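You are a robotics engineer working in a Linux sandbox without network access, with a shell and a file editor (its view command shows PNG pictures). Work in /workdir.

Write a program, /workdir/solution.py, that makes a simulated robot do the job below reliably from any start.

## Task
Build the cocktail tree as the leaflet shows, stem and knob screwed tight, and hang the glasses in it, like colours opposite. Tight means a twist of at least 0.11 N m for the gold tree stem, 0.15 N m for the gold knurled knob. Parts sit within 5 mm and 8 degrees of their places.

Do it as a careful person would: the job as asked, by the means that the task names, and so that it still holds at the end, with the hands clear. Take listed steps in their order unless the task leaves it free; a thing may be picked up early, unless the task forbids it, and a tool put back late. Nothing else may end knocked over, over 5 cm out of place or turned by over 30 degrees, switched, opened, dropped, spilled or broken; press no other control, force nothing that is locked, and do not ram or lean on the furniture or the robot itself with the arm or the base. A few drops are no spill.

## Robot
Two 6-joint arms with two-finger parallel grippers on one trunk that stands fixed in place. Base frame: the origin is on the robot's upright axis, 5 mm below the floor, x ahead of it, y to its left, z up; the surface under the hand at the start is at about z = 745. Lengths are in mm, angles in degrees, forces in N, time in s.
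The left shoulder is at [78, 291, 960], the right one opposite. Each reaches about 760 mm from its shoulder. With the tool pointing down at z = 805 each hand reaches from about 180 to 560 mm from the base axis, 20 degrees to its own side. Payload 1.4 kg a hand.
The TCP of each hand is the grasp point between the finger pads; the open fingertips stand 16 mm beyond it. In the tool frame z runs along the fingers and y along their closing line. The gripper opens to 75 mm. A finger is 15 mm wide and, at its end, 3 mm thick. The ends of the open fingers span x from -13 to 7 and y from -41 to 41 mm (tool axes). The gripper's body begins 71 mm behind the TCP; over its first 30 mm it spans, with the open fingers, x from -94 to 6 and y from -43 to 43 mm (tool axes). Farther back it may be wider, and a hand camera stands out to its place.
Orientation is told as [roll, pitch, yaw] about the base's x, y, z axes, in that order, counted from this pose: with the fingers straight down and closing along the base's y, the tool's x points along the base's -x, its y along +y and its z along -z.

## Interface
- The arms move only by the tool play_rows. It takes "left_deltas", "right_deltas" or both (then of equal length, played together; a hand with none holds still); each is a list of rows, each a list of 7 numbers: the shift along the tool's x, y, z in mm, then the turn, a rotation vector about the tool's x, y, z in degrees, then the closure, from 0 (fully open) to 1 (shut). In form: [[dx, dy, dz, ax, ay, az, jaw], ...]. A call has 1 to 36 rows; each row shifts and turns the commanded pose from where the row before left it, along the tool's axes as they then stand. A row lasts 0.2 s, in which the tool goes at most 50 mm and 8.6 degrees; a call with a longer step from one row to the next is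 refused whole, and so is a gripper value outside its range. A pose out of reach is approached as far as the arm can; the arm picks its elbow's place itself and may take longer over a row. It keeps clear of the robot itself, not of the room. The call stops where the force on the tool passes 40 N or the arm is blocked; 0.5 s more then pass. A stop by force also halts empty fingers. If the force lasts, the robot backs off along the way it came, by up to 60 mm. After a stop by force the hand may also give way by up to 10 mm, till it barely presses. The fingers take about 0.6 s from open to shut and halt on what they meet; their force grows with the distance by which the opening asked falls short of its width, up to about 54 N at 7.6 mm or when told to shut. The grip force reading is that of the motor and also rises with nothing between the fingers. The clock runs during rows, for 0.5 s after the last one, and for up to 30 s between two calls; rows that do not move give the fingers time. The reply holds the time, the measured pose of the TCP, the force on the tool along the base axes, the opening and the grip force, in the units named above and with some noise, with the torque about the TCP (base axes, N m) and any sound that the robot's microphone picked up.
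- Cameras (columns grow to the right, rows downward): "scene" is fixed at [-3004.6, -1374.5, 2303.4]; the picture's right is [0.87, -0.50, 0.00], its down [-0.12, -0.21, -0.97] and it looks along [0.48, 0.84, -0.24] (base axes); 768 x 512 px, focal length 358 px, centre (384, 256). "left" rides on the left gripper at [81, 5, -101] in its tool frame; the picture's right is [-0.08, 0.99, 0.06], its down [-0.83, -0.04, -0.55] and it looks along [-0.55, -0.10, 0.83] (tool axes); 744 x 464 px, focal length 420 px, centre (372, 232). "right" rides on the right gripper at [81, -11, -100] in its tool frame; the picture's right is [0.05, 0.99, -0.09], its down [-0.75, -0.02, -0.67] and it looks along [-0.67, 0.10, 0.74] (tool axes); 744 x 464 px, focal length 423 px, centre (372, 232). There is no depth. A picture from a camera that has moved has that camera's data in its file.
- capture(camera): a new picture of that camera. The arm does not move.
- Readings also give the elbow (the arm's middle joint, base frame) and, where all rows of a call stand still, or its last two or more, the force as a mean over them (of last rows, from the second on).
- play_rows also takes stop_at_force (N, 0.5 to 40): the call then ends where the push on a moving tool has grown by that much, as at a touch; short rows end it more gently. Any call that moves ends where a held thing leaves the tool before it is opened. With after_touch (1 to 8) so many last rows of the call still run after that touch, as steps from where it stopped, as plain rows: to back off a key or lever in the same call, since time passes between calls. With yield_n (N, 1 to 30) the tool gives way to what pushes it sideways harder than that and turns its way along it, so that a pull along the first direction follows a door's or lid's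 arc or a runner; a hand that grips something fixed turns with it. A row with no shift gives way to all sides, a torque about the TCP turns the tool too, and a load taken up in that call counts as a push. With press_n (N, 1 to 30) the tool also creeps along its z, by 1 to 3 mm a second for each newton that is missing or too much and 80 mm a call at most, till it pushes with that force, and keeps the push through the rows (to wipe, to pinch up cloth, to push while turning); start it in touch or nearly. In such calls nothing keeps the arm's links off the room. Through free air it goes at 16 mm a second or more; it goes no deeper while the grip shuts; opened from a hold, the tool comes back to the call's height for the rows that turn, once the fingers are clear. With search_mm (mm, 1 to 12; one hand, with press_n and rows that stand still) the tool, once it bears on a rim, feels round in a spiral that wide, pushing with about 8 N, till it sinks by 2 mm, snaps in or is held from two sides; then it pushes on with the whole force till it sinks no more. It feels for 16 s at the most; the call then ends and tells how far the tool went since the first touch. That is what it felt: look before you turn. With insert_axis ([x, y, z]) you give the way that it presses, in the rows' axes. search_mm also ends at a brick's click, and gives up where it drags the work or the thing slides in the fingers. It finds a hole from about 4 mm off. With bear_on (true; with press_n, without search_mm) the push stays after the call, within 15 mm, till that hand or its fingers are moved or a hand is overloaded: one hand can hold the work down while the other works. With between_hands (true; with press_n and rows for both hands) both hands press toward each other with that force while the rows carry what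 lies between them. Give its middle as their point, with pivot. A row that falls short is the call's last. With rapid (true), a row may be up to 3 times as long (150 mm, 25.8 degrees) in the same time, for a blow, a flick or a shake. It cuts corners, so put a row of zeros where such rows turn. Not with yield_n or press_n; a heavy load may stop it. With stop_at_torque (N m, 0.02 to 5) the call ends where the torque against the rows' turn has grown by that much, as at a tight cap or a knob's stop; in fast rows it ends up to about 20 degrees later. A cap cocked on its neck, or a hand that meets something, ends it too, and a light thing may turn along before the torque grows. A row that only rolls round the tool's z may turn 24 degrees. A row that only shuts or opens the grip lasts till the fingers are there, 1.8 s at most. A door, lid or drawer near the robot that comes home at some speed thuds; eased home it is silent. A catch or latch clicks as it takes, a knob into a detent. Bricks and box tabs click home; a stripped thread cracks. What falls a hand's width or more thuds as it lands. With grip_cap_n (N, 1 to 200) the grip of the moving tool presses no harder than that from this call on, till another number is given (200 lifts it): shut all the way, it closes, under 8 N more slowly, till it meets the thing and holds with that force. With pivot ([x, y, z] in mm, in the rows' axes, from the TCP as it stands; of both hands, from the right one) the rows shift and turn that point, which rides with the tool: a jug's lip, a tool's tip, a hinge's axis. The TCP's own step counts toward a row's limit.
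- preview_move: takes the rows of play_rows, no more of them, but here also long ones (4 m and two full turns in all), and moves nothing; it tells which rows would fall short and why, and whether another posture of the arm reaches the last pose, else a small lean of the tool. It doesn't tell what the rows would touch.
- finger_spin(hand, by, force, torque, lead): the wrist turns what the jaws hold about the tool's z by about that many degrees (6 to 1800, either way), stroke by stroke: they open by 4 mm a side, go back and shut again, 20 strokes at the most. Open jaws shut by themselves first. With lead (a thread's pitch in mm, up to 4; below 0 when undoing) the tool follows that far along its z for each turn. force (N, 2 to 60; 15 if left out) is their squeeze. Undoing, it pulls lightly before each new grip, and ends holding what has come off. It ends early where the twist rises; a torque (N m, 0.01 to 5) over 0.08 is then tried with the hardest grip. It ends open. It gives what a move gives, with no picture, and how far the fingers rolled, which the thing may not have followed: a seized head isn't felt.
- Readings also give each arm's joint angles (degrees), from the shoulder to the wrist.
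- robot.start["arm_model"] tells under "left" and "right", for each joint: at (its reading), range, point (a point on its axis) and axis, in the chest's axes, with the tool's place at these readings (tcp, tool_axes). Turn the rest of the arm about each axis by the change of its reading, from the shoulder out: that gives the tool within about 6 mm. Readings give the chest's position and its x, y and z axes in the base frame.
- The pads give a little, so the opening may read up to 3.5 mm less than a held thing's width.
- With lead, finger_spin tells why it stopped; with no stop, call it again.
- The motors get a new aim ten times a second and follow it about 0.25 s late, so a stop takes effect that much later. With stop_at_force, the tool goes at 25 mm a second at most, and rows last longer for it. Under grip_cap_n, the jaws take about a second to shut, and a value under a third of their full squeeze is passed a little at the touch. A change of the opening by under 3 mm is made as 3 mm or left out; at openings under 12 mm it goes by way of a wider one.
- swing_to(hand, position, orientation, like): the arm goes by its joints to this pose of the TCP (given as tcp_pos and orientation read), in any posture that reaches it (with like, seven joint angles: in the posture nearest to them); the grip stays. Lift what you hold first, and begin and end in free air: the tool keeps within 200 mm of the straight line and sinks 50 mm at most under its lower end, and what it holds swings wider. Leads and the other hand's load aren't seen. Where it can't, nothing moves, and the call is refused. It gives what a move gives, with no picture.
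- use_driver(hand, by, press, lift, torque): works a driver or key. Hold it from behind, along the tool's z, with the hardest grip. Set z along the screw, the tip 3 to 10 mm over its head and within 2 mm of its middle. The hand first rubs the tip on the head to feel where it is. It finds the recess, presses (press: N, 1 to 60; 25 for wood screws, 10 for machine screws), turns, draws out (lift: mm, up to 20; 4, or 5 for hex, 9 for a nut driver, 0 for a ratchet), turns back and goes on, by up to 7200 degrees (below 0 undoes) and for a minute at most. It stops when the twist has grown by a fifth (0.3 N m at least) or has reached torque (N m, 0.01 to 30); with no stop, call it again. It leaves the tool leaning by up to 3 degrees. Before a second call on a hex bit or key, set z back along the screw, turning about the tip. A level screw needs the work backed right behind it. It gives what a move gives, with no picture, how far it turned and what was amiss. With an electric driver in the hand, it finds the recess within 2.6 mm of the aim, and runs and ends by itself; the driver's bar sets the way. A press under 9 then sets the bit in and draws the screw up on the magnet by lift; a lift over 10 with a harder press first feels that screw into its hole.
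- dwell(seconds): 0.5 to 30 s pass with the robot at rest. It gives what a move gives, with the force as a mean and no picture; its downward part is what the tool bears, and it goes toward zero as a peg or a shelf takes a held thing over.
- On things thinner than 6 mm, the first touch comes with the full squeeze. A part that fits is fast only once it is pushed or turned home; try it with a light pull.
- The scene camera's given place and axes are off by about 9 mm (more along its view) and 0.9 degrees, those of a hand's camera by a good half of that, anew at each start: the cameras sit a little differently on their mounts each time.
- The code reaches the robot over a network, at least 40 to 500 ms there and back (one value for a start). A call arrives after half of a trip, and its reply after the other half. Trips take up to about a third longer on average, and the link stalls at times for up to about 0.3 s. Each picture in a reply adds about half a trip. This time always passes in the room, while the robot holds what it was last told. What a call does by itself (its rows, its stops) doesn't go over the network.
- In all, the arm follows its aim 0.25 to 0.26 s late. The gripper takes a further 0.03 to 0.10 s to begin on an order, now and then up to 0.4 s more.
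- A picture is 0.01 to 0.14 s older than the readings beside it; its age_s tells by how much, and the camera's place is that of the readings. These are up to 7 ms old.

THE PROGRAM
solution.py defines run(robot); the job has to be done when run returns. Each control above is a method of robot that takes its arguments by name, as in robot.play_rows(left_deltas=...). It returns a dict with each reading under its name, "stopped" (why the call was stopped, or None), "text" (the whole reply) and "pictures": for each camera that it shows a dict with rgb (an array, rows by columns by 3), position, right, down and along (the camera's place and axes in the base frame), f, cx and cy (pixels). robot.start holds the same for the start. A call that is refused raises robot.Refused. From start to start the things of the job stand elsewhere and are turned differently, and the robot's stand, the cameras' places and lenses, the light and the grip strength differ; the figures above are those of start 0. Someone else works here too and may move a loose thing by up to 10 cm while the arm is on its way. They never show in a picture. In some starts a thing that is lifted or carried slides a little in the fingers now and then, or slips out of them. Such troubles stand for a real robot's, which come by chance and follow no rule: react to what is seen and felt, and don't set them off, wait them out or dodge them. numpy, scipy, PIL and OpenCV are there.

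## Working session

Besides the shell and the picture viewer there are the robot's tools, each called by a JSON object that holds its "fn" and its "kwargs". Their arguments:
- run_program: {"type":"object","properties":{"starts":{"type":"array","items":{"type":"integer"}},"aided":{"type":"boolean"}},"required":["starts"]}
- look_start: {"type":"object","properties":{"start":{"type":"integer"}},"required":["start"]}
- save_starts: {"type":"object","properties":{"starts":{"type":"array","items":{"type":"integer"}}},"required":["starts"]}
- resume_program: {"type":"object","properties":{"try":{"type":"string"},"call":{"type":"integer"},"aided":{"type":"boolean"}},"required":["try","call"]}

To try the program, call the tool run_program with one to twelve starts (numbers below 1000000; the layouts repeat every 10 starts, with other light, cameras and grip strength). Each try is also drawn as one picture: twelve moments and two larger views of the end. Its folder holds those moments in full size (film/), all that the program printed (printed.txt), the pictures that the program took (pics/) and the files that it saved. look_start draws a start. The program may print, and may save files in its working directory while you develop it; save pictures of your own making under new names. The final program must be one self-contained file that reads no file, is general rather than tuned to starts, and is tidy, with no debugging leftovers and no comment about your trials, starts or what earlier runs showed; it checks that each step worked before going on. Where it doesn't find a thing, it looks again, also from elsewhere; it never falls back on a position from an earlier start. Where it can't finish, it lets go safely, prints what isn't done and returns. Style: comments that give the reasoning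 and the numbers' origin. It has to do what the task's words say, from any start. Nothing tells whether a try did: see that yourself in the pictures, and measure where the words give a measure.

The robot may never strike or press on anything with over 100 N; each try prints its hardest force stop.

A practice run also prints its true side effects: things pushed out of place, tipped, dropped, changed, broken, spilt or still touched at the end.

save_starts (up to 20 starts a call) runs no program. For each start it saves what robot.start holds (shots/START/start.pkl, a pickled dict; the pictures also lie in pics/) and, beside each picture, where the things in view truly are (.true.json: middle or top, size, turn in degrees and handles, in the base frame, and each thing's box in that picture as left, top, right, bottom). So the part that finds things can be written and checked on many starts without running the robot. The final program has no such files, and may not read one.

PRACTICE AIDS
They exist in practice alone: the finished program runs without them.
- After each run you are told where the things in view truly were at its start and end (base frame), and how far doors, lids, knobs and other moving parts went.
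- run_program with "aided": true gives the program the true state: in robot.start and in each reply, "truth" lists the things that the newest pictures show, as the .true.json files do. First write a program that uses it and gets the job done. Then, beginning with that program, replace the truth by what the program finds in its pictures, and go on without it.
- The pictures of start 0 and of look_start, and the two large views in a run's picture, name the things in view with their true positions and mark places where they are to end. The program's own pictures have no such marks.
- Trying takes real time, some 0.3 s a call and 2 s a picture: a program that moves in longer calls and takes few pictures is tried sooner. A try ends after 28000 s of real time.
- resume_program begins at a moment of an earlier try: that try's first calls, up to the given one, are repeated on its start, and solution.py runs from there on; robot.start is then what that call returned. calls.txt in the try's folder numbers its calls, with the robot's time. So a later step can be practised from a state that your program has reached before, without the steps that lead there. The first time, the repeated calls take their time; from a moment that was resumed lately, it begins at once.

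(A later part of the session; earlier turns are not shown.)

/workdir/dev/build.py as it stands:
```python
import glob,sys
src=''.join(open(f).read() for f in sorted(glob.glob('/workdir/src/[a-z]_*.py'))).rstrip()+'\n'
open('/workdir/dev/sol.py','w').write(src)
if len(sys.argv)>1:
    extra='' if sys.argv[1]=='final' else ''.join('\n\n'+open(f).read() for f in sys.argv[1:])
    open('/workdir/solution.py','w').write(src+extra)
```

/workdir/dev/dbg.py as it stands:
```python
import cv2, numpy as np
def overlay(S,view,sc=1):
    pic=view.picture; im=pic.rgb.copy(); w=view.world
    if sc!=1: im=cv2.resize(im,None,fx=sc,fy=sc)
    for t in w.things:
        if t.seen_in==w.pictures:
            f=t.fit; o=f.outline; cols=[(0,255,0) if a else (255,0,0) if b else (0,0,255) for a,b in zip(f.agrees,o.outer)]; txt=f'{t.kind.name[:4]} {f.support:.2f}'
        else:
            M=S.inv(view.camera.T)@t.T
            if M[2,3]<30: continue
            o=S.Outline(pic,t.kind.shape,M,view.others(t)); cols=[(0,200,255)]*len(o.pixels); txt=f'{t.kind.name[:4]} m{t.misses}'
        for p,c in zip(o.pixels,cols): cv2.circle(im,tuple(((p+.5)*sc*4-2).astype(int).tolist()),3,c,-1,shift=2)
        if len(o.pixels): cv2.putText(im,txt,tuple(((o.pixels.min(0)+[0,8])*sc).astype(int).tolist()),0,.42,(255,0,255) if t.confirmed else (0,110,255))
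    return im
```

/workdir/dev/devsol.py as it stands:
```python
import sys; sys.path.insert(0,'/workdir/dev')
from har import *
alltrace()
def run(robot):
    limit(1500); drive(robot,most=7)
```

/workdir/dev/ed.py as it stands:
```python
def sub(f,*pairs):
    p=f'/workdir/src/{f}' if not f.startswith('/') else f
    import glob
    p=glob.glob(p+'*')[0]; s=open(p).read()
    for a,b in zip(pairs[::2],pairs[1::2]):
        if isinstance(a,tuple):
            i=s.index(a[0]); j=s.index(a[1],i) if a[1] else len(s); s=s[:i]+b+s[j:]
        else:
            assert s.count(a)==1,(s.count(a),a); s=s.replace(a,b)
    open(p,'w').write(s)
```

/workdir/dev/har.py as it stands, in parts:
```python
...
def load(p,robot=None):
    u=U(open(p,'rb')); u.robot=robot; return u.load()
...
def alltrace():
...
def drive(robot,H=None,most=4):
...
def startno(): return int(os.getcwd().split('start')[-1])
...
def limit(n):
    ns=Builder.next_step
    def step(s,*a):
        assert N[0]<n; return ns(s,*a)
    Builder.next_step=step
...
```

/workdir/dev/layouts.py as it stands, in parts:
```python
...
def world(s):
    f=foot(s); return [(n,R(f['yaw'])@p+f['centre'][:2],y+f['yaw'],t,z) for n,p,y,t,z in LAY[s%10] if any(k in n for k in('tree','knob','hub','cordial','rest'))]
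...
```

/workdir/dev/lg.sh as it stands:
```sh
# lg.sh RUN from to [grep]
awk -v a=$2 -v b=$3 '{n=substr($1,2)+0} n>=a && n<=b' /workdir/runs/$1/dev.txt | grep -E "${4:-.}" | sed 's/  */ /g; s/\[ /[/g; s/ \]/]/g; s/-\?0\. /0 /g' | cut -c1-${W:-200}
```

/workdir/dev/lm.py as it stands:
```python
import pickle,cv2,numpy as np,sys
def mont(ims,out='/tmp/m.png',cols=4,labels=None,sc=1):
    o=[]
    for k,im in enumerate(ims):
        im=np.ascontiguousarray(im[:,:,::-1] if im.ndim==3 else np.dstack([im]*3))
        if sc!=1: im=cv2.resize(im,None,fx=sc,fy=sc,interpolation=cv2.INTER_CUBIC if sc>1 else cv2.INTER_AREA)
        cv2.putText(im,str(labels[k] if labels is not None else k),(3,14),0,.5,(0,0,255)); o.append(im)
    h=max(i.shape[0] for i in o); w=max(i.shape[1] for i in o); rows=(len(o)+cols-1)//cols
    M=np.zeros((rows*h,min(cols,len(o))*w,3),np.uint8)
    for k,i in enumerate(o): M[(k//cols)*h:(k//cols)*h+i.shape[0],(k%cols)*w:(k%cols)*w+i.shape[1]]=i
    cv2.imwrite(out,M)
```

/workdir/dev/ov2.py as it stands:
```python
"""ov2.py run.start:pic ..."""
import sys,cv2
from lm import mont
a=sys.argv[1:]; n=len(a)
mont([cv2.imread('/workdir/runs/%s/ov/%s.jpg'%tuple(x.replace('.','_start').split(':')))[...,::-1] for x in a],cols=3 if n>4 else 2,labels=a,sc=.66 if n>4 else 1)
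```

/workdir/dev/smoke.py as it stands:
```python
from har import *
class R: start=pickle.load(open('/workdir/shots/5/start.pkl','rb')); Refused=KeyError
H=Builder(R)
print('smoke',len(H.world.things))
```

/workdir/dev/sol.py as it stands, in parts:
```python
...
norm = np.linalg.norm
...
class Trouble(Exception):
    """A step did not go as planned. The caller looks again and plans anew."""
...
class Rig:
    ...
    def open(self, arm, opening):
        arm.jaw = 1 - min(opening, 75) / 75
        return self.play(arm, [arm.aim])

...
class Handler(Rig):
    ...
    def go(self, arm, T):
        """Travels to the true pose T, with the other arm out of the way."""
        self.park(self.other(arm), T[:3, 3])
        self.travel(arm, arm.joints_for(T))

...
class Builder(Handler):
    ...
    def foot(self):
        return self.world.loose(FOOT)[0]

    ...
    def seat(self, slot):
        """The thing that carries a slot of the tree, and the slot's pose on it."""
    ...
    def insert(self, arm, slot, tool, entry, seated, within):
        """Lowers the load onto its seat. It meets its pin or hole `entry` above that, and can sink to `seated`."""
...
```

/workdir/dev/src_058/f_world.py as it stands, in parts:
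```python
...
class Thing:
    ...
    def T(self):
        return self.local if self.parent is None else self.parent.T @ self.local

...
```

```bash
cd /workdir/dev; cat > e1.py <<'E'
from ed import sub
sub('j_build','''(280, 350, 390, 420, 470, 480),
                                  (30, 0, 0, 2, 12, 1000))''','''(280, 350, 390, 420, 435, 460, 470),
                                  (30, 0, 0, 2, 12, 60, 1000))''',
'''        thing, (parent, _) = arm.held, self.seat(slot)
        self.go(''','''        thing, (parent, _) = arm.held, self.seat(slot)
        if self.off_site > 12:  # the new place may not do for the steps to come
            raise Trouble(f"the foot was moved while the {thing.kind.name} was being fetched")
        self.go(''',
'''            if norm((self.site - self.foot.T[:3, 3])[:2]) > 15:
''','''            if self.off_site > 15:
''',
'''    # ---- the building site

''','''    # ---- the building site

    @property
    def off_site(self):
        return norm((self.site - self.foot.T[:3, 3])[:2])

''')
E
python3 e1.py; python3 build.py; python3 smoke.py; grep -n "def T" -B2 -A4 ../src/*.py | head -40; grep -n "def loose" -A12 ../src/f_world.py
```

```text
smoke 3
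../src/e_arm.py-140-
../src/e_arm.py-141-    @property
../src/e_arm.py:142:    def T(self):
../src/e_arm.py-143-        return self.true_pose(self.read)
../src/e_arm.py-144-
../src/e_arm.py-145-    def bodies(self):
../src/e_arm.py-146-        """The arm as (shape, pose) bodies, to tell what it hides from the other camera."""
--
../src/f_world.py-25-
../src/f_world.py-26-    @property
../src/f_world.py:27:    def T(self):
../src/f_world.py-28-        return self.local if self.parent is None else self.parent.T @ self.local
../src/f_world.py-29-
../src/f_world.py-30-    @property
../src/f_world.py-31-    def middle(self):
77:    def loosen(self, node, covariance):
78-        self.P[np.ix_(node.slots, node.slots)] += covariance
79-
80-    def attach(self, thing, parent, local, covariance):
81-        """Gives a thing a new parent and pose, and forgets what was known of the old one."""
82-        thing.parent, thing.local, thing.misses = parent, local, 0
83-        self.P[thing.slots], self.P[:, thing.slots] = 0, 0
84-        self.loosen(thing, covariance)
85-
86-    def shove(self, thing, by, doubt):
87-        thing.local = shifted(thing.local, by)
88-        self.loosen(thing, spread((doubt, doubt, 0), 0))
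89-
--
160:    def loose(self, *kinds):
161-        return [t for t in self.things if t.parent is self.table and t.confirmed and (not kinds or t.kind in kinds)]
162-
163-    def nearest_arm(self, point):
164-        return min(self.arms, key=lambda arm: norm(point - arm.base))
165-
166-    def remoteness(self, thing):
167-        return norm(thing.middle - self.nearest_arm(thing.middle).base)
168-
169-    def lacking(self):
170-        """The kinds of which not every piece is accounted for."""
171-        sure = [t.kind for t in self.things if t.confirmed and (t.parent is not self.table or not t.misses)]
172-        return [kind for kind in KINDS if sure.count(kind) < kind.count]
```

```bash
cd /workdir/dev; cat > e1.py <<'E'
from ed import sub
sub('j_build','if self.off_site > 12:','if self.off_site > 15:')
sub('i_hand','''finite onward cost; returns that way."""
''','''finite onward cost; returns that way."""
        # Glare can hide a thing from the nearing hand. It has then been missed and found again at the very same place.
        glaring = self.lost_at is not None and norm(thing.middle - self.lost_at) < 3 and not thing.misses
''','''            if thing.seen_in != self.world.pictures:
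                thing.misses, self.lost_at''','''            if thing.seen_in != self.world.pictures and not glaring:
                thing.misses, self.lost_at''')
E
python3 e1.py; python3 build.py; python3 smoke.py; cat > /workdir/solution.py <<'E'
import sys; sys.path.insert(0,'/workdir/dev')
from har import *
alltrace()
def run(robot):
    if startno()==206:
        cs,ins,first=Builder.choose_site,Builder.insert,[1]
        def c(s):
            cs(s)
            if first: s.site=s.foot.T[:3,3].copy()
        def i(s,*a):
            if first: first.pop(); s.site=s.site+[30,0,0]
            return ins(s,*a)
        Builder.choose_site,Builder.insert=c,i
    limit(1500); drive(robot,most=7)
E
```

```text
smoke 3
```

{"fn": "run_program", "kwargs": {"starts": [206,118,119,121], "aided": true}}

```text
start 206: the program ran to its end; ended at 1221 s after 729 calls; force stops 0; side effects: none; picture: runs/060_start206/film.png
truly, at the start (base frame, mm): marble tree foot middle [493.0, -29.0, 760.0], turned -70.0 degrees; walnut hub middle [321.0, -246.0, 752.0], turned -5.0 degrees; gold tree branch middle [365.0, 289.0, 758.0], turned -81.0 degrees; purple cordial glass middle [405.0, -407.0, 776.0], turned -23.0 degrees; gold tree branch middle [495.0, 424.0, 744.0], turned -135.0 degrees; pink cordial glass middle [616.0, -246.0, 776.0], turned -58.0 degrees; gold tree branch middle [567.0, 177.0, 744.0], turned 129.0 degrees; purple cordial glass middle [511.0, -233.0, 776.0], turned 163.0 degrees; gold tree branch middle [252.0, 193.0, 744.0], turned 180.0 degrees; pink cordial glass middle [497.0, -419.0, 776.0], turned -35.0 degrees; gold tree stem middle [302.0, -20.0, 758.0], turned 118.0 degrees; gold knurled knob middle [297.0,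 -152.0, 751.0], turned -67.0 degrees; beech branch rest middle [411.0, 233.0, 751.0], turned -105.0 degrees
truly, at the end (base frame, mm): marble tree foot middle [426.0, -107.0, 760.0], turned -69.0 degrees; walnut hub middle [426.0, -107.0, 902.0], turned 163.0 degrees; gold tree branch middle [492.0, -127.0, 911.0], turned -17.0 degrees; purple cordial glass middle [454.0, -11.0, 936.0], turned 63.0 degrees; gold tree branch middle [359.0, -86.0, 911.0], turned 163.0 degrees; pink cordial glass middle [329.0, -78.0, 936.0], turned 18.0 degrees; gold tree branch middle [405.0, -173.0, 911.0], turned -107.0 degrees; purple cordial glass middle [396.0, -203.0, 936.0], turned 162.0 degrees; gold tree branch middle [446.0, -41.0, 911.0], turned 73.0 degrees; pink cordial glass middle [523.0, -137.0, 936.0], turned -66.0 degrees; gold tree stem middle [426.0, -107.0, 847.0], turned 97.0 degrees; gold knurled knob middle [426.0, -107.0, 938.0], turned 110.0 degrees; beech branch rest middle [411.0, 233.0, 751.0], turned -105.0 degrees
45 Setback: the foot was moved while the stem was being fetched.
546 Setback: the branch cannot be taken as planned.
The tree is built and the glasses hang in it.
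[729] END 11 pics 138 cpu 89

start 118: the program ran to its end; ended at 1279 s after 680 calls; force stops 0; side effects: none; picture: runs/060_start118/film.png
truly, at the start (base frame, mm): marble tree foot middle [465.0, 58.0, 762.0], turned -79.0 degrees; walnut hub middle [658.0, -134.0, 754.0], turned 60.0 degrees; gold tree branch middle [419.0, 404.0, 762.0], turned -150.0 degrees; purple cordial glass middle [494.0, -143.0, 778.0], turned -10.0 degrees; gold tree branch middle [567.0, 257.0, 746.0], turned 100.0 degrees; pink cordial glass middle [307.0, -130.0, 778.0], turned 68.0 degrees; gold tree branch middle [287.0, 198.0, 746.0], turned -88.0 degrees; purple cordial glass middle [635.0, -30.0, 778.0], turned 65.0 degrees; gold tree branch middle [460.0, 253.0, 762.0], turned 162.0 degrees; pink cordial glass middle [479.0, -291.0, 778.0], turned 55.0 degrees; gold tree stem middle [702.0, -321.0, 760.0], turned 142.0 degrees; gold knurled knob middle [289.0, 71.0, 753.0], turned -97.0 degrees; beech branch rest middle [425.0, 374.0, 753.0], turned -67.0 degrees
truly, at the end (base frame, mm): marble tree foot middle [418.0, 115.0, 762.0], turned -73.0 degrees; walnut hub middle [418.0, 115.0, 904.0], turned 18.0 degrees; gold tree branch middle [352.0, 94.0, 913.0], turned -162.0 degrees; purple cordial glass middle [449.0, 21.0, 938.0], turned -40.0 degrees; gold tree branch middle [397.0, 181.0, 913.0], turned 108.0 degrees; pink cordial glass middle [514.0, 146.0, 938.0], turned 130.0 degrees; gold tree branch middle [484.0, 136.0, 913.0], turned 18.0 degrees; purple cordial glass middle [387.0, 212.0, 938.0], turned 45.0 degrees; gold tree branch middle [439.0, 49.0, 913.0], turned -72.0 degrees; pink cordial glass middle [323.0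, 85.0, 938.0], turned 151.0 degrees; gold tree stem middle [418.0, 115.0, 849.0], turned 122.0 degrees; gold knurled knob middle [418.0, 115.0, 940.0], turned -120.0 degrees; beech branch rest middle [425.0, 374.0, 753.0], turned -67.0 degrees
The tree is built and the glasses hang in it.
[680] END 11 pics 121 cpu 72

start 119: the program ran to its end; ended at 1362 s after 803 calls; force stops 0; side effects: none; picture: runs/060_start119/film.png
truly, at the start (base frame, mm): marble tree foot middle [553.0, 147.0, 751.0], turned -89.0 degrees; walnut hub middle [349.0, -51.0, 744.0], turned 132.0 degrees; purple cordial glass middle [638.0, -31.0, 768.0], turned -3.0 degrees; gold tree branch middle [424.0, 407.0, 750.0], turned 28.0 degrees; pink cordial glass middle [336.0, -161.0, 768.0], turned -112.0 degrees; gold tree branch middle [352.0, 120.0, 736.0], turned -36.0 degrees; purple cordial glass middle [549.0, -21.0, 768.0], turned 83.0 degrees; gold tree branch middle [610.0, 353.0, 736.0], turned 47.0 degrees; pink cordial glass middle [405.0, -225.0, 768.0], turned -94.0 degrees; gold tree stem middle [480.0, -130.0, 750.0], turned -94.0 degrees; gold knurled knob middle [354.0, 210.0, 742.0], turned -11.0 degrees; beech branch rest middle [504.0, 403.0, 743.0], turned -117.0 degrees; wooden muddler middle [462.0, -780.0, 793.0], turned -88.0 degrees
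truly, at the end (base frame, mm): marble tree foot middle [421.0, 93.0, 751.0], turned -101.0 degrees; walnut hub middle [421.0, 94.0, 894.0], turned 106.0 degrees; gold tree branch middle [487.0, 113.0, 902.0], turned 16.0 degrees; purple cordial glass middle [393.0, 191.0, 927.0], turned -22.0 degrees; gold tree branch middle [440.0, 27.0, 902.0], turned -74.0 degrees; pink cordial glass middle [518.0, 122.0, 927.0], turned -78.0 degrees; gold tree branch middle [354.0, 74.0, 902.0], turned -164.0 degrees; purple cordial glass middle [449.0, -2.0, 927.0], turned -3.0 degrees; gold tree branch middle [401.0, 160.0, 902.0], turned 106.0 degrees; pink cordial glass middle [325.0, 66.0, 927.0], turned 33.0 degrees; gold tree stem middle [421.0, 93.0, 839.0], turned 144.0 degrees; gold knurled knob middle [421.0, 93.0, 929.0], turned -173.0 degrees; beech branch rest middle [504.0, 403.0, 743.0], turned -117.0 degrees
467 Setback: the left arm was stopped on its way: stopped in row 13 (left hand): the held thing left the tool; the commanded pose is now the measured one.
735 Setback: the right arm was stopped on its way: stopped in row 7 (right hand): the held thing left the tool; the commanded pose is now the measured one.
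The tree is built and the glasses hang in it.
[803] END 11 pics 161 cpu 88

start 121: the program ran to its end; ended at 1239 s after 773 calls; force stops 0; side effects: none; picture: runs/060_start121/film.png
truly, at the start (base frame, mm): marble tree foot middle [541.0, -76.0, 754.0], turned -83.0 degrees; walnut hub middle [419.0, -465.0, 746.0], turned 64.0 degrees; gold tree branch middle [329.0, 20.0, 738.0], turned -166.0 degrees; purple cordial glass middle [569.0, -301.0, 770.0], turned -115.0 degrees; gold tree branch middle [383.0, 188.0, 738.0], turned -103.0 degrees; pink cordial glass middle [550.0, -406.0, 770.0], turned 10.0 degrees; gold tree branch middle [561.0, 189.0, 752.0], turned -104.0 degrees; purple cordial glass middle [545.0, -537.0, 770.0], turned 93.0 degrees; gold tree branch middle [515.0, 304.0, 745.0], turned -39.0 degrees; pink cordial glass middle [323.0, -144.0, 770.0], turned 165.0 degrees; gold tree stem middle [382.0, -115.0, 752.0], turned 99.0 degrees; gold knurled knob middle [362.0, -320.0, 745.0], turned 28.0 degrees; beech branch rest middle [505.0, 166.0, 745.0], turned -92.0 degrees
truly, at the end (base frame, mm): marble tree foot middle [449.0, -218.0, 754.0], turned -103.0 degrees; walnut hub middle [449.0, -218.0, 896.0], turned -34.0 degrees; gold tree branch middle [507.0, -257.0, 905.0], turned -34.0 degrees; purple cordial glass middle [534.0, -274.0, 930.0], turned 45.0 degrees; gold tree branch middle [488.0, -161.0, 905.0], turned 56.0 degrees; pink cordial glass middle [394.0, -302.0, 930.0], turned -112.0 degrees; gold tree branch middle [411.0, -276.0, 905.0], turned -124.0 degrees; purple cordial glass middle [367.0, -162.0, 930.0], turned -151.0 degrees; gold tree branch middle [392.0, -180.0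, 905.0], turned 146.0 degrees; pink cordial glass middle [507.0, -135.0, 930.0], turned 179.0 degrees; gold tree stem middle [449.0, -218.0, 841.0], turned -83.0 degrees; gold knurled knob middle [449.0, -218.0, 932.0], turned 74.0 degrees
The tree is built and the glasses hang in it.
[773] END 11 pics 148 cpu 81
```

```bash
cd /workdir/dev; cp devsol.py ../solution.py; rm -rf src_060; cp -r ../src src_060
```

```text
(no output)
```

{"fn": "run_program", "kwargs": {"starts": [120,123,124,128], "aided": true}}

```text
start 120: the program ran to its end; ended at 1294 s after 852 calls; force stops 0; side effects: none; picture: runs/061_start120/film.png
truly, at the start (base frame, mm): marble tree foot middle [541.0, 213.0, 766.0], turned -94.0 degrees; walnut hub middle [379.0, 172.0, 759.0], turned -78.0 degrees; gold tree branch middle [572.0, 603.0, 751.0], turned -54.0 degrees; purple cordial glass middle [571.0, -64.0, 783.0], turned -68.0 degrees; gold tree branch middle [525.0, 436.0, 767.0], turned -171.0 degrees; pink cordial glass middle [635.0, -7.0, 783.0], turned -173.0 degrees; gold tree branch middle [363.0, 284.0, 751.0], turned 171.0 degrees; purple cordial glass middle [714.0, -88.0, 783.0], turned -73.0 degrees; gold tree branch middle [537.0, 348.0, 767.0], turned 8.0 degrees; pink cordial glass middle [668.0, -230.0, 783.0], turned -35.0 degrees; gold tree stem middle [549.0, 58.0, 765.0], turned 25.0 degrees; gold knurled knob middle [288.0, 84.0, 757.0], turned 24.0 degrees; beech branch rest middle [491.0, 441.0, 758.0], turned -82.0 degrees; wooden muddler middle [461.0, -711.0, 808.0], turned -88.0 degrees; gold shaker tin middle [556.0, -707.0, 796.0], turned -88.0 degrees; small bitters bottle middle [464.0, -781.0, 791.0], turned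 -88.0 degrees
truly, at the end (base frame, mm): marble tree foot middle [451.0, 162.0, 766.0], turned -99.0 degrees; walnut hub middle [451.0, 162.0, 909.0], turned -64.0 degrees; gold tree branch middle [421.0, 224.0, 917.0], turned 116.0 degrees; purple cordial glass middle [495.0, 72.0, 942.0], turned -72.0 degrees; gold tree branch middle [388.0, 132.0, 917.0], turned -154.0 degrees; pink cordial glass middle [360.0, 118.0, 942.0], turned -101.0 degrees; gold tree branch middle [514.0, 192.0, 917.0], turned 26.0 degrees; purple cordial glass middle [407.0, 253.0, 942.0], turned -51.0 degrees; gold tree branch middle [481.0, 99.0, 917.0], turned -64.0 degrees; pink cordial glass middle [542.0, 204.0, 942.0], turned 80.0 degrees; gold tree stem middle [451.0, 162.0, 854.0], turned 57.0 degrees; gold knurled knob middle [451.0, 162.0, 944.0], turned -155.0 degrees; beech branch rest middle [491.0, 442.0, 758.0], turned -82.0 degrees
78 Setback: the branch cannot be taken as planned.
498 Setback: the branch cannot be taken as planned.
515 Setback: the branch cannot be taken as planned.
The tree is built and the glasses hang in it.
[852] END 11 pics 172 cpu 113

start 123: the program ran to its end; ended at 1314 s after 741 calls; force stops 0; side effects: none; picture: runs/061_start123/film.png
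truly, at the start (base frame, mm): marble tree foot middle [506.0, -65.0, 761.0], turned -59.0 degrees; walnut hub middle [279.0, -339.0, 753.0], turned -72.0 degrees; gold tree branch middle [304.0, -59.0, 745.0], turned -76.0 degrees; gold tree branch middle [479.0, 202.0, 761.0], turned 133.0 degrees; pink cordial glass middle [444.0, -467.0, 777.0], turned 121.0 degrees; gold tree branch middle [338.0, 315.0, 745.0], turned 56.0 degrees; purple cordial glass middle [536.0, -381.0, 777.0], turned -161.0 degrees; gold tree branch middle [308.0, 90.0, 745.0], turned -46.0 degrees; pink cordial glass middle [416.0, -304.0, 777.0], turned -164.0 degrees; gold tree stem middle [389.0, -164.0, 759.0], turned 110.0 degrees; gold knurled knob middle [534.0, 100.0, 752.0], turned 69.0 degrees; beech branch rest middle [493.0, 237.0, 752.0], turned -134.0 degrees
truly, at the end (base frame, mm): marble tree foot middle [453.0, -130.0, 761.0], turned -59.0 degrees; walnut hub middle [453.0, -129.0, 903.0], turned -24.0 degrees; gold tree branch middle [389.0, -102.0, 912.0], turned 156.0 degrees; purple cordial glass middle [493.0, -38.0, 937.0], turned 96.0 degrees; gold tree branch middle [425.0, -193.0, 912.0], turned -113.0 degrees; pink cordial glass middle [361.0, -89.0, 937.0], turned 158.0 degrees; gold tree branch middle [480.0, -66.0, 912.0], turned 66.0 degrees; purple cordial glass middle [413.0, -221.0, 937.0], turned -139.0 degrees; gold tree branch middle [516.0, -157.0, 912.0], turned -24.0 degrees; pink cordial glass middle [545.0, -168.0, 937.0], turned 98.0 degrees; gold tree stem middle [453.0, -130.0, 848.0], turned -38.0 degrees; gold knurled knob middle [453.0, -130.0, 939.0], turned 99.0 degrees; beech branch rest middle [493.0, 237.0, 752.0], turned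 -134.0 degrees
The tree is built and the glasses hang in it.
[741] END 11 pics 147 cpu 80

start 124: the program ran to its end; ended at 1323 s after 735 calls; force stops 0; side effects: none; picture: runs/061_start124/film.png
truly, at the start (base frame, mm): marble tree foot middle [456.0, 9.0, 755.0], turned -112.0 degrees; walnut hub middle [313.0, -142.0, 747.0], turned -167.0 degrees; gold tree branch middle [439.0, 434.0, 756.0], turned -71.0 degrees; purple cordial glass middle [572.0, -298.0, 771.0], turned -51.0 degrees; gold tree branch middle [482.0, 338.0, 755.0], turned -12.0 degrees; pink cordial glass middle [551.0, -201.0, 771.0], turned 7.0 degrees; gold tree branch middle [311.0, 189.0, 739.0], turned 74.0 degrees; purple cordial glass middle [221.0, -314.0, 771.0], turned 84.0 degrees; gold tree branch middle [482.0, 276.0, 750.0], turned -176.0 degrees; pink cordial glass middle [365.0, -426.0, 771.0], turned 95.0 degrees; gold tree stem middle [594.0, 123.0, 753.0], turned 94.0 degrees; gold knurled knob middle [457.0, -119.0, 746.0], turned -38.0 degrees; beech branch rest middle [443.0, 312.0, 746.0], turned -102.0 degrees
truly, at the end (base frame, mm): marble tree foot middle [369.0, 51.0, 755.0], turned -108.0 degrees; walnut hub middle [369.0, 51.0, 897.0], turned -84.0 degrees; gold tree branch middle [300.0, 44.0, 906.0], turned -174.0 degrees; purple cordial glass middle [269.0, 42.0, 931.0], turned 17.0 degrees; gold tree branch middle [376.0, -18.0, 906.0], turned -84.0 degrees; pink cordial glass middle [360.0, 152.0, 931.0], turned 156.0 degrees; gold tree branch middle [438.0, 59.0, 906.0], turned 6.0 degrees; purple cordial glass middle [468.0, 63.0, 931.0], turned 6.0 degrees; gold tree branch middle [362.0, 120.0, 906.0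], turned 96.0 degrees; pink cordial glass middle [380.0, -48.0, 931.0], turned -124.0 degrees; gold tree stem middle [369.0, 51.0, 842.0], turned -5.0 degrees; gold knurled knob middle [369.0, 51.0, 933.0], turned -5.0 degrees; beech branch rest middle [443.0, 313.0, 746.0], turned -102.0 degrees
93 Setback: the left hand was held up by something.
100 Setback: the left hand was held up by something.
108 Setback: the left hand was held up by something.
521 Setback: the left arm was stopped on its way: stopped in row 5 (left hand): the held thing left the tool; the commanded pose is now the measured one.
The tree is built and the glasses hang in it.
[735] END 11 pics 151 cpu 89

start 128: the program ran to its end; ended at 1124 s after 707 calls; force stops 0; side effects: none; picture: runs/061_start128/film.png
truly, at the start (base frame, mm): marble tree foot middle [465.0, 58.0, 760.0], turned -79.0 degrees; walnut hub middle [658.0, -134.0, 752.0], turned 60.0 degrees; gold tree branch middle [419.0, 404.0, 760.0], turned -150.0 degrees; purple cordial glass middle [494.0, -143.0, 776.0], turned -10.0 degrees; gold tree branch middle [567.0, 257.0, 744.0], turned 100.0 degrees; pink cordial glass middle [307.0, -130.0, 776.0], turned 68.0 degrees; gold tree branch middle [287.0, 198.0, 744.0], turned -88.0 degrees; purple cordial glass middle [635.0, -30.0, 776.0], turned 65.0 degrees; gold tree branch middle [460.0, 253.0, 760.0], turned 162.0 degrees; pink cordial glass middle [479.0, -291.0, 776.0], turned 55.0 degrees; gold tree stem middle [702.0, -321.0, 758.0], turned 142.0 degrees; gold knurled knob middle [289.0, 71.0, 751.0], turned -97.0 degrees; beech branch rest middle [425.0, 374.0, 751.0], turned -67.0 degrees
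truly, at the end (base frame, mm): marble tree foot middle [413.0, 133.0, 760.0], turned -76.0 degrees; walnut hub middle [413.0, 132.0, 902.0], turned 20.0 degrees; gold tree branch middle [478.0, 156.0, 911.0], turned 20.0 degrees; purple cordial glass middle [507.0, 168.0, 936.0], turned 40.0 degrees; gold tree branch middle [389.0, 197.0, 911.0], turned 110.0 degrees; pink cordial glass middle [449.0, 39.0, 936.0], turned 87.0 degrees; gold tree branch middle [348.0, 108.0, 911.0], turned -160.0 degrees; purple cordial glass middle [319.0, 98.0, 936.0], turned 129.0 degrees; gold tree branch middle [437.0, 67.0, 911.0], turned -70.0 degrees; pink cordial glass middle [378.0, 227.0, 936.0], turned 9.0 degrees; gold tree stem middle [413.0, 133.0, 847.0], turned 105.0 degrees; gold knurled knob middle [413.0, 133.0, 938.0], turned 84.0 degrees
The tree is built and the glasses hang in it.
[707] END 11 pics 138 cpu 74
```

```bash
cd /workdir/dev; W=170 bash lg.sh 061_start120 68 82 '>>|##|PIC'; W=170 bash lg.sh 061_start120 490 535 '>>|##|PIC'; echo; W=170 bash lg.sh 061_start124 84 122 '>>|##|PIC'
```

```text
[76 125] PIC 21 l 0.2s 4 foot[10 6.1 0 0 0 -0.] s0.91/0.65
[76 125] >> set_aside branch[362.8 284.8 749.2]
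[76 125] >> fetch branch[362.8 284.8 749.2] 
[76 125] >> pick left branch[362.8 284.8 749.2] 
[78 130] PIC 22 l 0.8s 4 bran[14.3 79.7 -7.6 -174.1 -21.9 -19.8] s0.82/0.68
[78 130] ## TROUBLE the branch cannot be taken as planned ['set_aside:2217', 'fetch:2042', 'pick:1947', 'approach:1926']
[79 133] >> set_aside knob[287. 83.1 755.3]
[79 133] >> fetch knob[287. 83.1 755.3] 
[79 133] >> pick left knob[287. 83.1 755.3] 
[81 136] PIC 23 l 0.1s 2 
[494 763] PIC 71 r 0.3s 6 
[494 763] >> fetch branch[377.1 334.7 762.2] 
[494 763] >> pick left branch[377.1 334.7 762.2] 
[498 772] PIC 72 l 0.6s 4 bran[0.7 0.6 -0.2 161.7 72. 20.7] s0.73/0.46
[498 772] ## TROUBLE the branch cannot be taken as planned ['fit:2486', 'fetch:2042', 'pick:1947', 'approach:1926']
[499 776] >> fetch branch[379.8 335.7 744.3] 
[499 776] >> pick left branch[379.8 335.7 744.3] 
[501 778] PIC 73 l 1.7s 5 bran m1; NEW bran[1095.3 131.1 794.3]
[506 784] PIC 74 l 0.5s 5 HELD bran[6.3 0.7 2.3 -0.8 5.2 0.1] s0.72/0.42
[506 784] >> put_down left stop[403.2 -55.1 766.][-0.2 -0.1 1.] 
[508 792] PIC 75 l 0.5s 8 HELD bran[0.8 0.1 0.4 -0.3 0.7 -0.] s0.64/0.36
[513 797] PIC 76 l 0.9s 6 foot m1; bran[-5.2 -2.1 0.5 0.8 -1.9 0.9] s0.63/0.39
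[513 797] >> pick left branch[355.8 -82.6 749.4] 
[515 805] PIC 77 l 0.7s 1 foot m1; bran[9.6 4.3 -8.3 -152.4 -91.4 -25.] s0.86/0.86
[515 805] ## TROUBLE the branch cannot be taken as planned ['fit:2486', 'fetch:2042', 'pick:1947', 'approach:1926']
[516 808] >> look_anew foot[450.3 161.7 767.4]
[518 816] PIC 78 l 0.3s 9 
[518 816] >> fetch branch[362.9 -79.8 760.9] 
[518 816] >> pick right branch[362.9 -79.8 760.9] 
[522 824] PIC 79 r 0.2s 4 
[527 830] PIC 80 r 0.4s 4 HELD bran[-0.7 0.1 0 -0.3 0.9 -0.5] s0.69/0.36
[527 830] >> put_down right stop[419.1 -128. 759.3][0 0 -1.] 
[529 833] PIC 81 r 0.2s 2 HELD bran[0 0 0.1 0 0.2 0.1] s0.76/0.39
[535 838] PIC 82 r 0.2s 2 
[535 838] >> pick left branch[419.6 -181.1 761.8] 

[84 161] PIC 22 l 0.2s 8 
[89 167] PIC 23 l 0.3s 6 HELD stem[-0.4 0.2 -0.9 -0.2 0.1 -0.2] s0.95/0.76
[89 167] >> put_down left stop[300 380 735.6][0 0 1.] 
[91 175] PIC 24 l 0.4s 5 HELD stem[0 0 -0.1 0 0 -0.] unseen
[93 179] ## TROUBLE the left hand was held up by something ['screw:2532', 'fetch:2047', 'put_down:2014', 'move:1409']
[94 182] >> fetch stem[302.9 381.1 845.4] 
[94 182] >> put_down left stop[300 380 735.9][0 0 1.] 
[97 192] PIC 25 l 0.4s 3 HELD stem[0 0 0 0 0 -0.] unseen
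[100 196] ## TROUBLE the left hand was held up by something ['screw:2532', 'fetch:2047', 'put_down:2014', 'move:1409']
[101 199] >> fetch stem[299.2 379.5 841.3] 
[101 199] >> put_down left stop[300 380 735.8][0 0 1.] 
[103 208] PIC 26 l 0.4s 4 HELD stem[0 0 0 0 0 -0.] unseen
[108 214] ## TROUBLE the left hand was held up by something ['screw:2532', 'fetch:2047', 'put_down:2014', 'move:1409']
[109 216] >> fetch stem[300.5 382.3 839.7] 
[109 216] >> put_down left stop[300 380 735.5][0 0 1.] 
[111 223] PIC 27 l 0.5s 4 HELD stem[0 0 0 0 0 -0.] unseen
[116 230] PIC 28 l 0.8s 5 stem[4.3 50.3 20 67.5 71.5 -66.4] s0.99/0.97
[116 230] >> pick left stem[308.8 352.4 754.2] 
[118 237] PIC 29 l 0.2s 4 
```

```bash
cd /workdir/dev; python3 ov2.py 061.124:23 061.124:24 061.124:26 061.120:22 061.120:72 061.120:73 061.120:74 061.120:76 061.120:77
```

```text
(no output)
```

View /tmp/m.png

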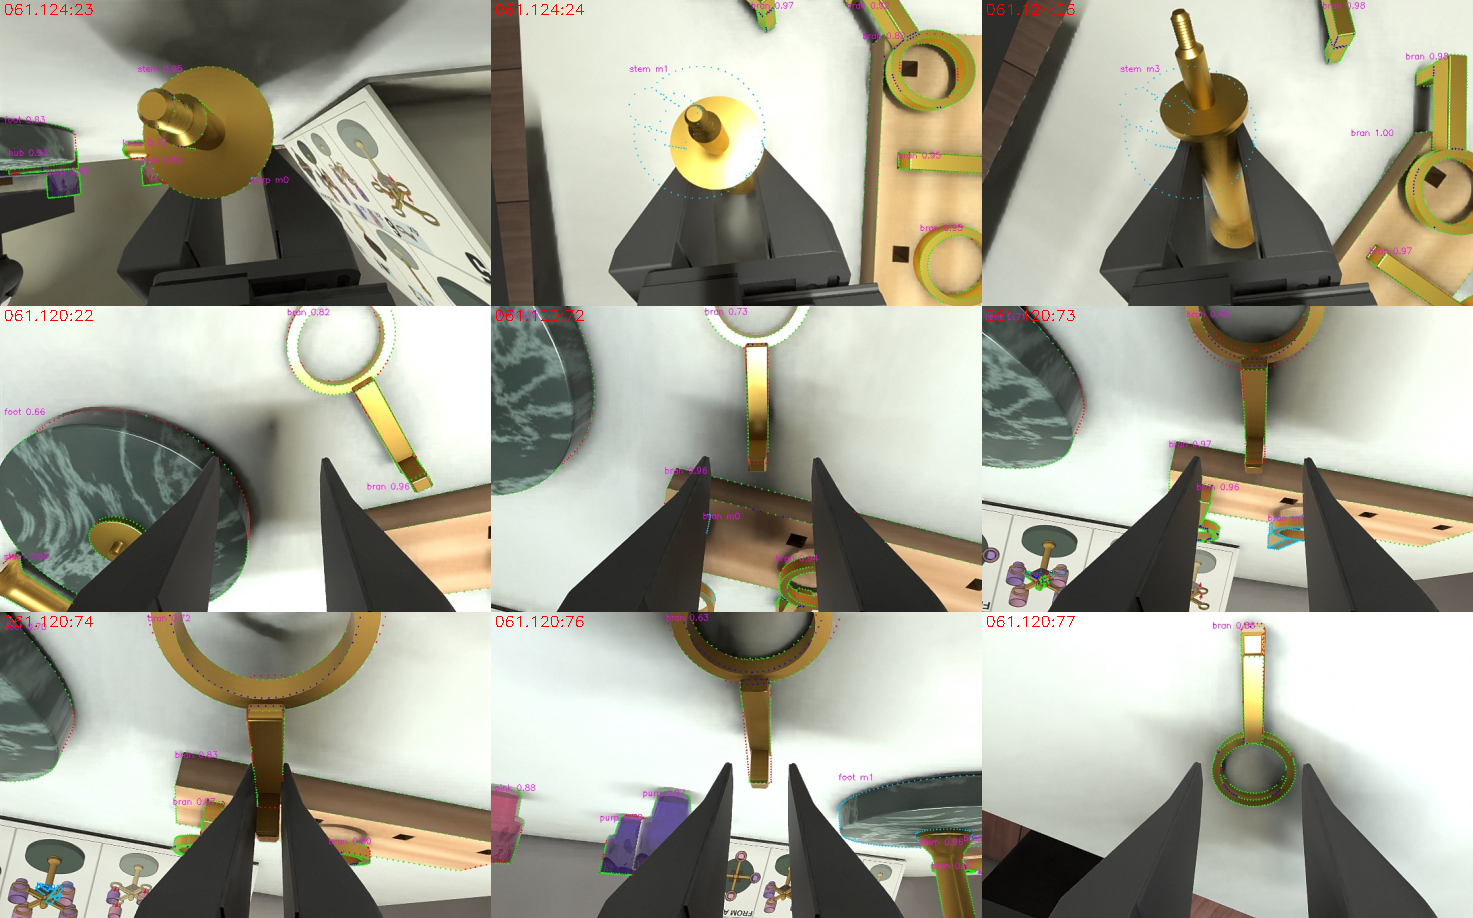

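```bash
cd /workdir/dev; cat > t6.py <<'E'
import json,glob,numpy as np,collections,re,os
def things(s):
    th={}
    for f in glob.glob(f'/workdir/shots/{s}/pics/*.true.json'):
        d=json.load(open(f)); d=d if isinstance(d,list) else d.get('things',d)
        for t in d: th[(t['name'],tuple(np.round(t['centre'][:2])))]=t
    return th
ok=collections.defaultdict(list)
for f in glob.glob('/workdir/runs/0[3-9]*/printed.txt'):
    r,s=map(int,re.findall(r'\d+',f)[:2])
    if r>=39 and 'tree is built' in open(f).read(): ok[s].append(r)
groups=[]
for s in sorted(int(x) for x in os.listdir('/workdir/shots')):
    P=np.array([c for n,c in things(s) if any(k in n for k in('foot','rest','stem','hub','knob'))])
    if not len(P): continue
    for g in groups:
        if g[0]==s%10 and (np.linalg.norm(P[:,None]-g[1],axis=2)<4).any(): g[2].append(s); g[1]=np.vstack([g[1],P]); break
    else: groups.append([s%10,P,[s]])
for g in sorted(groups,key=lambda g:g[0]): print(g[0],' '.join(f'{s}{"*" if ok[s] else ""}' for s in g[2]),'' if any(ok[s] for s in g[2]) else '  <--')
E
python3 t6.py
```

```text
0 0 10 20 50 110 120* 160 
0 30   <--
0 40 100* 130 140* 150 170 
1 1 11 31 51 101* 111* 121* 141 151 171 
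1 21 41 131 161   <--
2 2 22 32 52 112* 122 132* 142 
2 12* 162 
2 42 102   <--
2 152   <--
2 172   <--
3 3 13 23 43 53 113* 123* 133 143 163 
3 33 153 173   <--
3 103   <--
4 4 14 54 154 164   <--
4 24 104* 114 124* 134 144 174 
4 34 44   <--
5 5 25 35 45 105 115* 135 145* 155 
5 15 55 125* 165* 175 
6 6 46 126* 136* 146 166 
6 16 56 106* 156 
6 26 36 116* 176 
7 7 17 27 47 117* 127* 167 
7 37 57 107* 137 147 157 177 
8 8 118* 128* 148 158 
8 18 28 38 48* 58 108 138* 168* 178 
9 9 19 29 39 59 119* 129 149 169* 179 
9 49 109* 139 159 
```

{"fn": "run_program", "kwargs": {"starts": [131,153,30,44], "aided": true}}

```text
start 131: the program ran to its end; ended at 1455 s after 897 calls; force stops 0; side effects: none; picture: runs/062_start131/film.png
truly, at the start (base frame, mm): marble tree foot middle [740.0, -55.0, 769.0], turned -83.0 degrees; walnut hub middle [618.0, -444.0, 761.0], turned 64.0 degrees; gold tree branch middle [528.0, 41.0, 753.0], turned -166.0 degrees; purple cordial glass middle [768.0, -280.0, 785.0], turned -115.0 degrees; gold tree branch middle [582.0, 209.0, 753.0], turned -103.0 degrees; pink cordial glass middle [749.0, -385.0, 785.0], turned 10.0 degrees; gold tree branch middle [760.0, 210.0, 767.0], turned -104.0 degrees; purple cordial glass middle [745.0, -516.0, 785.0], turned 93.0 degrees; gold tree branch middle [714.0, 324.0, 760.0], turned -38.0 degrees; pink cordial glass middle [522.0, -123.0, 785.0], turned 165.0 degrees; gold tree stem middle [581.0, -94.0, 767.0], turned 99.0 degrees; gold knurled knob middle [562.0, -299.0, 760.0], turned 28.0 degrees
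truly, at the end (base frame, mm): marble tree foot middle [459.0, -216.0, 769.0], turned -97.0 degrees; walnut hub middle [459.0, -216.0, 912.0], turned 142.0 degrees; gold tree branch middle [404.0, -173.0, 920.0], turned 142.0 degrees; purple cordial glass middle [539.0, -278.0, 945.0], turned -50.0 degrees; gold tree branch middle [514.0, -258.0, 920.0], turned -38.0 degrees; pink cordial glass middle [399.0, -295.0, 945.0], turned -43.0 degrees; gold tree branch middle [501.0, -161.0, 920.0], turned 52.0 degrees; purple cordial glass middle [380.0, -154.0, 945.0], turned -179.0 degrees; gold tree branch middle [417.0, -271.0, 920.0], turned -127.0 degrees; pink cordial glass middle [521.0, -136.0, 945.0], turned -87.0 degrees; gold tree stem middle [459.0, -216.0, 857.0], turned 142.0 degrees; gold knurled knob middle [459.0, -216.0, 947.0], turned 78.0 degrees
741 Setback: the branch is not where it was.
The tree is built and the glasses hang in it.
[897] END 11 pics 175 cpu 88

start 153: the program ran to its end; ended at 1576 s after 936 calls; force stops 0; side effects: none; picture: runs/062_start153/film.png
truly, at the start (base frame, mm): marble tree foot middle [712.0, 21.0, 769.0], turned -59.0 degrees; walnut hub middle [485.0, -253.0, 762.0], turned -72.0 degrees; gold tree branch middle [510.0, 28.0, 754.0], turned -76.0 degrees; purple cordial glass middle [433.0, -142.0, 786.0], turned -106.0 degrees; gold tree branch middle [685.0, 289.0, 770.0], turned 133.0 degrees; pink cordial glass middle [650.0, -381.0, 786.0], turned 121.0 degrees; gold tree branch middle [544.0, 402.0, 754.0], turned 56.0 degrees; purple cordial glass middle [743.0, -295.0, 786.0], turned -161.0 degrees; gold tree branch middle [514.0, 176.0, 754.0], turned -46.0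 degrees; gold tree stem middle [595.0, -78.0, 767.0], turned 110.0 degrees
truly, at the end (base frame, mm): marble tree foot middle [452.0, 150.0, 769.0], turned -29.0 degrees; gold tree branch middle [419.0, 211.0, 920.0], turned 119.0 degrees; purple cordial glass middle [500.0, 63.0, 945.0], turned -107.0 degrees; gold tree branch middle [486.0, 90.0, 920.0], turned -61.0 degrees; pink cordial glass middle [365.0, 102.0, 945.0], turned -111.0 degrees; gold tree branch middle [392.0, 117.0, 920.0], turned -151.0 degrees; purple cordial glass middle [405.0, 240.0, 945.0], turned -139.0 degrees; gold tree branch middle [513.0, 184.0, 920.0], turned 29.0 degrees; pink cordial glass middle [541.0, 198.0, 945.0], turned -178.0 degrees; gold tree stem middle [452.0, 150.0, 857.0], turned 98.0 degrees; gold knurled knob middle [452.0, 150.0, 947.0], turned -89.0 degrees
165 Setback: the hub is not where it was.
170 Setback: the hub is not where it was.
184 Setback: the fingers did not close properly on the branch.
240 Setback: a pose is out of the left arm's reach.
The tree is built and the glasses hang in it.
[936] END 11 pics 178 cpu 124

start 30: the program ran to its end; ended at 1190 s after 805 calls; force stops 0; side effects: none; picture: runs/062_start30/film.png
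truly, at the start (base frame, mm): marble tree foot middle [593.0, 165.0, 764.0], turned -94.0 degrees; walnut hub middle [432.0, 124.0, 756.0], turned -78.0 degrees; gold tree branch middle [624.0, 555.0, 748.0], turned -54.0 degrees; purple cordial glass middle [623.0, -112.0, 780.0], turned -68.0 degrees; gold tree branch middle [577.0, 388.0, 764.0], turned -171.0 degrees; pink cordial glass middle [687.0, -55.0, 780.0], turned -173.0 degrees; gold tree branch middle [415.0, 236.0, 748.0], turned 171.0 degrees; purple cordial glass middle [766.0, -136.0, 780.0], turned -73.0 degrees; gold tree branch middle [589.0, 300.0, 764.0], turned 8.0 degrees; pink cordial glass middle [720.0, -278.0, 780.0], turned -35.0 degrees; gold tree stem middle [601.0, 10.0, 762.0], turned 25.0 degrees; gold knurled knob middle [340.0, 36.0, 755.0], turned 24.0 degrees; beech branch rest middle [543.0, 393.0, 755.0], turned -82.0 degrees
truly, at the end (base frame, mm): marble tree foot middle [431.0, 173.0, 764.0], turned -117.0 degrees; walnut hub middle [432.0, 173.0, 906.0], turned 26.0 degrees; gold tree branch middle [401.0, 235.0, 915.0], turned 116.0 degrees; purple cordial glass middle [522.0, 218.0, 940.0], turned -105.0 degrees; gold tree branch middle [462.0, 111.0, 915.0], turned -64.0 degrees; pink cordial glass middle [388.0, 264.0, 940.0], turned -176.0 degrees; gold tree branch middle [494.0, 203.0, 915.0], turned 26.0 degrees; purple cordial glass middle [342.0, 129.0, 940.0], turned 22.0 degrees; gold tree branch middle [369.0, 143.0, 915.0], turned -154.0 degrees; pink cordial glass middle [477.0, 83.0, 940.0], turned -23.0 degrees; gold knurled knob middle [431.0, 173.0, 942.0], turned 42.0 degrees; beech branch rest middle [542.0, 393.0, 755.0], turned -83.0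 degrees
The tree is built and the glasses hang in it.
[805] END 11 pics 164 cpu 76

start 44: the program ran to its end; ended at 1079 s after 722 calls; force stops 0; side effects: none; picture: runs/062_start44/film.png
truly, at the start (base frame, mm): marble tree foot middle [468.0, 159.0, 765.0], turned -112.0 degrees; walnut hub middle [324.0, 8.0, 758.0], turned -167.0 degrees; gold tree branch middle [451.0, 584.0, 767.0], turned -71.0 degrees; purple cordial glass middle [583.0, -149.0, 782.0], turned -51.0 degrees; gold tree branch middle [494.0, 488.0, 766.0], turned -12.0 degrees; pink cordial glass middle [563.0, -51.0, 782.0], turned 7.0 degrees; gold tree branch middle [323.0, 338.0, 750.0], turned 74.0 degrees; purple cordial glass middle [233.0, -165.0, 782.0], turned 84.0 degrees; gold tree branch middle [494.0, 425.0, 761.0], turned -176.0 degrees; pink cordial glass middle [376.0, -277.0, 782.0], turned 95.0 degrees; gold tree stem middle [605.0, 273.0, 764.0], turned 94.0 degrees; gold knurled knob middle [468.0, 31.0, 756.0], turned -38.0 degrees; beech branch rest middle [455.0, 462.0, 757.0], turned -102.0 degrees
truly, at the end (base frame, mm): marble tree foot middle [428.0, 175.0, 765.0], turned -107.0 degrees; walnut hub middle [428.0, 175.0, 908.0], turned -63.0 degrees; gold tree branch middle [366.0, 144.0, 916.0], turned -153.0 degrees; purple cordial glass middle [337.0, 131.0, 941.0], turned 61.0 degrees; gold tree branch middle [397.0, 237.0, 916.0], turned 117.0 degrees; pink cordial glass middle [383.0, 264.0, 941.0], turned 82.0 degrees; gold tree branch middle [490.0, 206.0, 916.0], turned 27.0 degrees; purple cordial glass middle [519.0, 220.0, 941.0], turned 158.0 degrees; gold tree branch middle [459.0, 113.0, 916.0],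 turned -63.0 degrees; pink cordial glass middle [473.0, 86.0, 941.0], turned 60.0 degrees; gold tree stem middle [428.0, 175.0, 853.0], turned -13.0 degrees; gold knurled knob middle [428.0, 175.0, 943.0], turned -143.0 degrees; beech branch rest middle [454.0, 463.0, 757.0], turned -102.0 degrees
59 Setback: the left arm was stopped on its way: stopped in row 6 (left hand): the held thing left the tool; the commanded pose is now the measured one.
266 Setback: the left arm was stopped on its way: stopped in row 4 (left hand): the held thing left the tool; the commanded pose is now the measured one.
543 Setback: the left arm was stopped on its way: stopped in row 4 (left hand): the held thing left the tool; the commanded pose is now the measured one.
The tree is built and the glasses hang in it.
[722] END 11 pics 150 cpu 78
```

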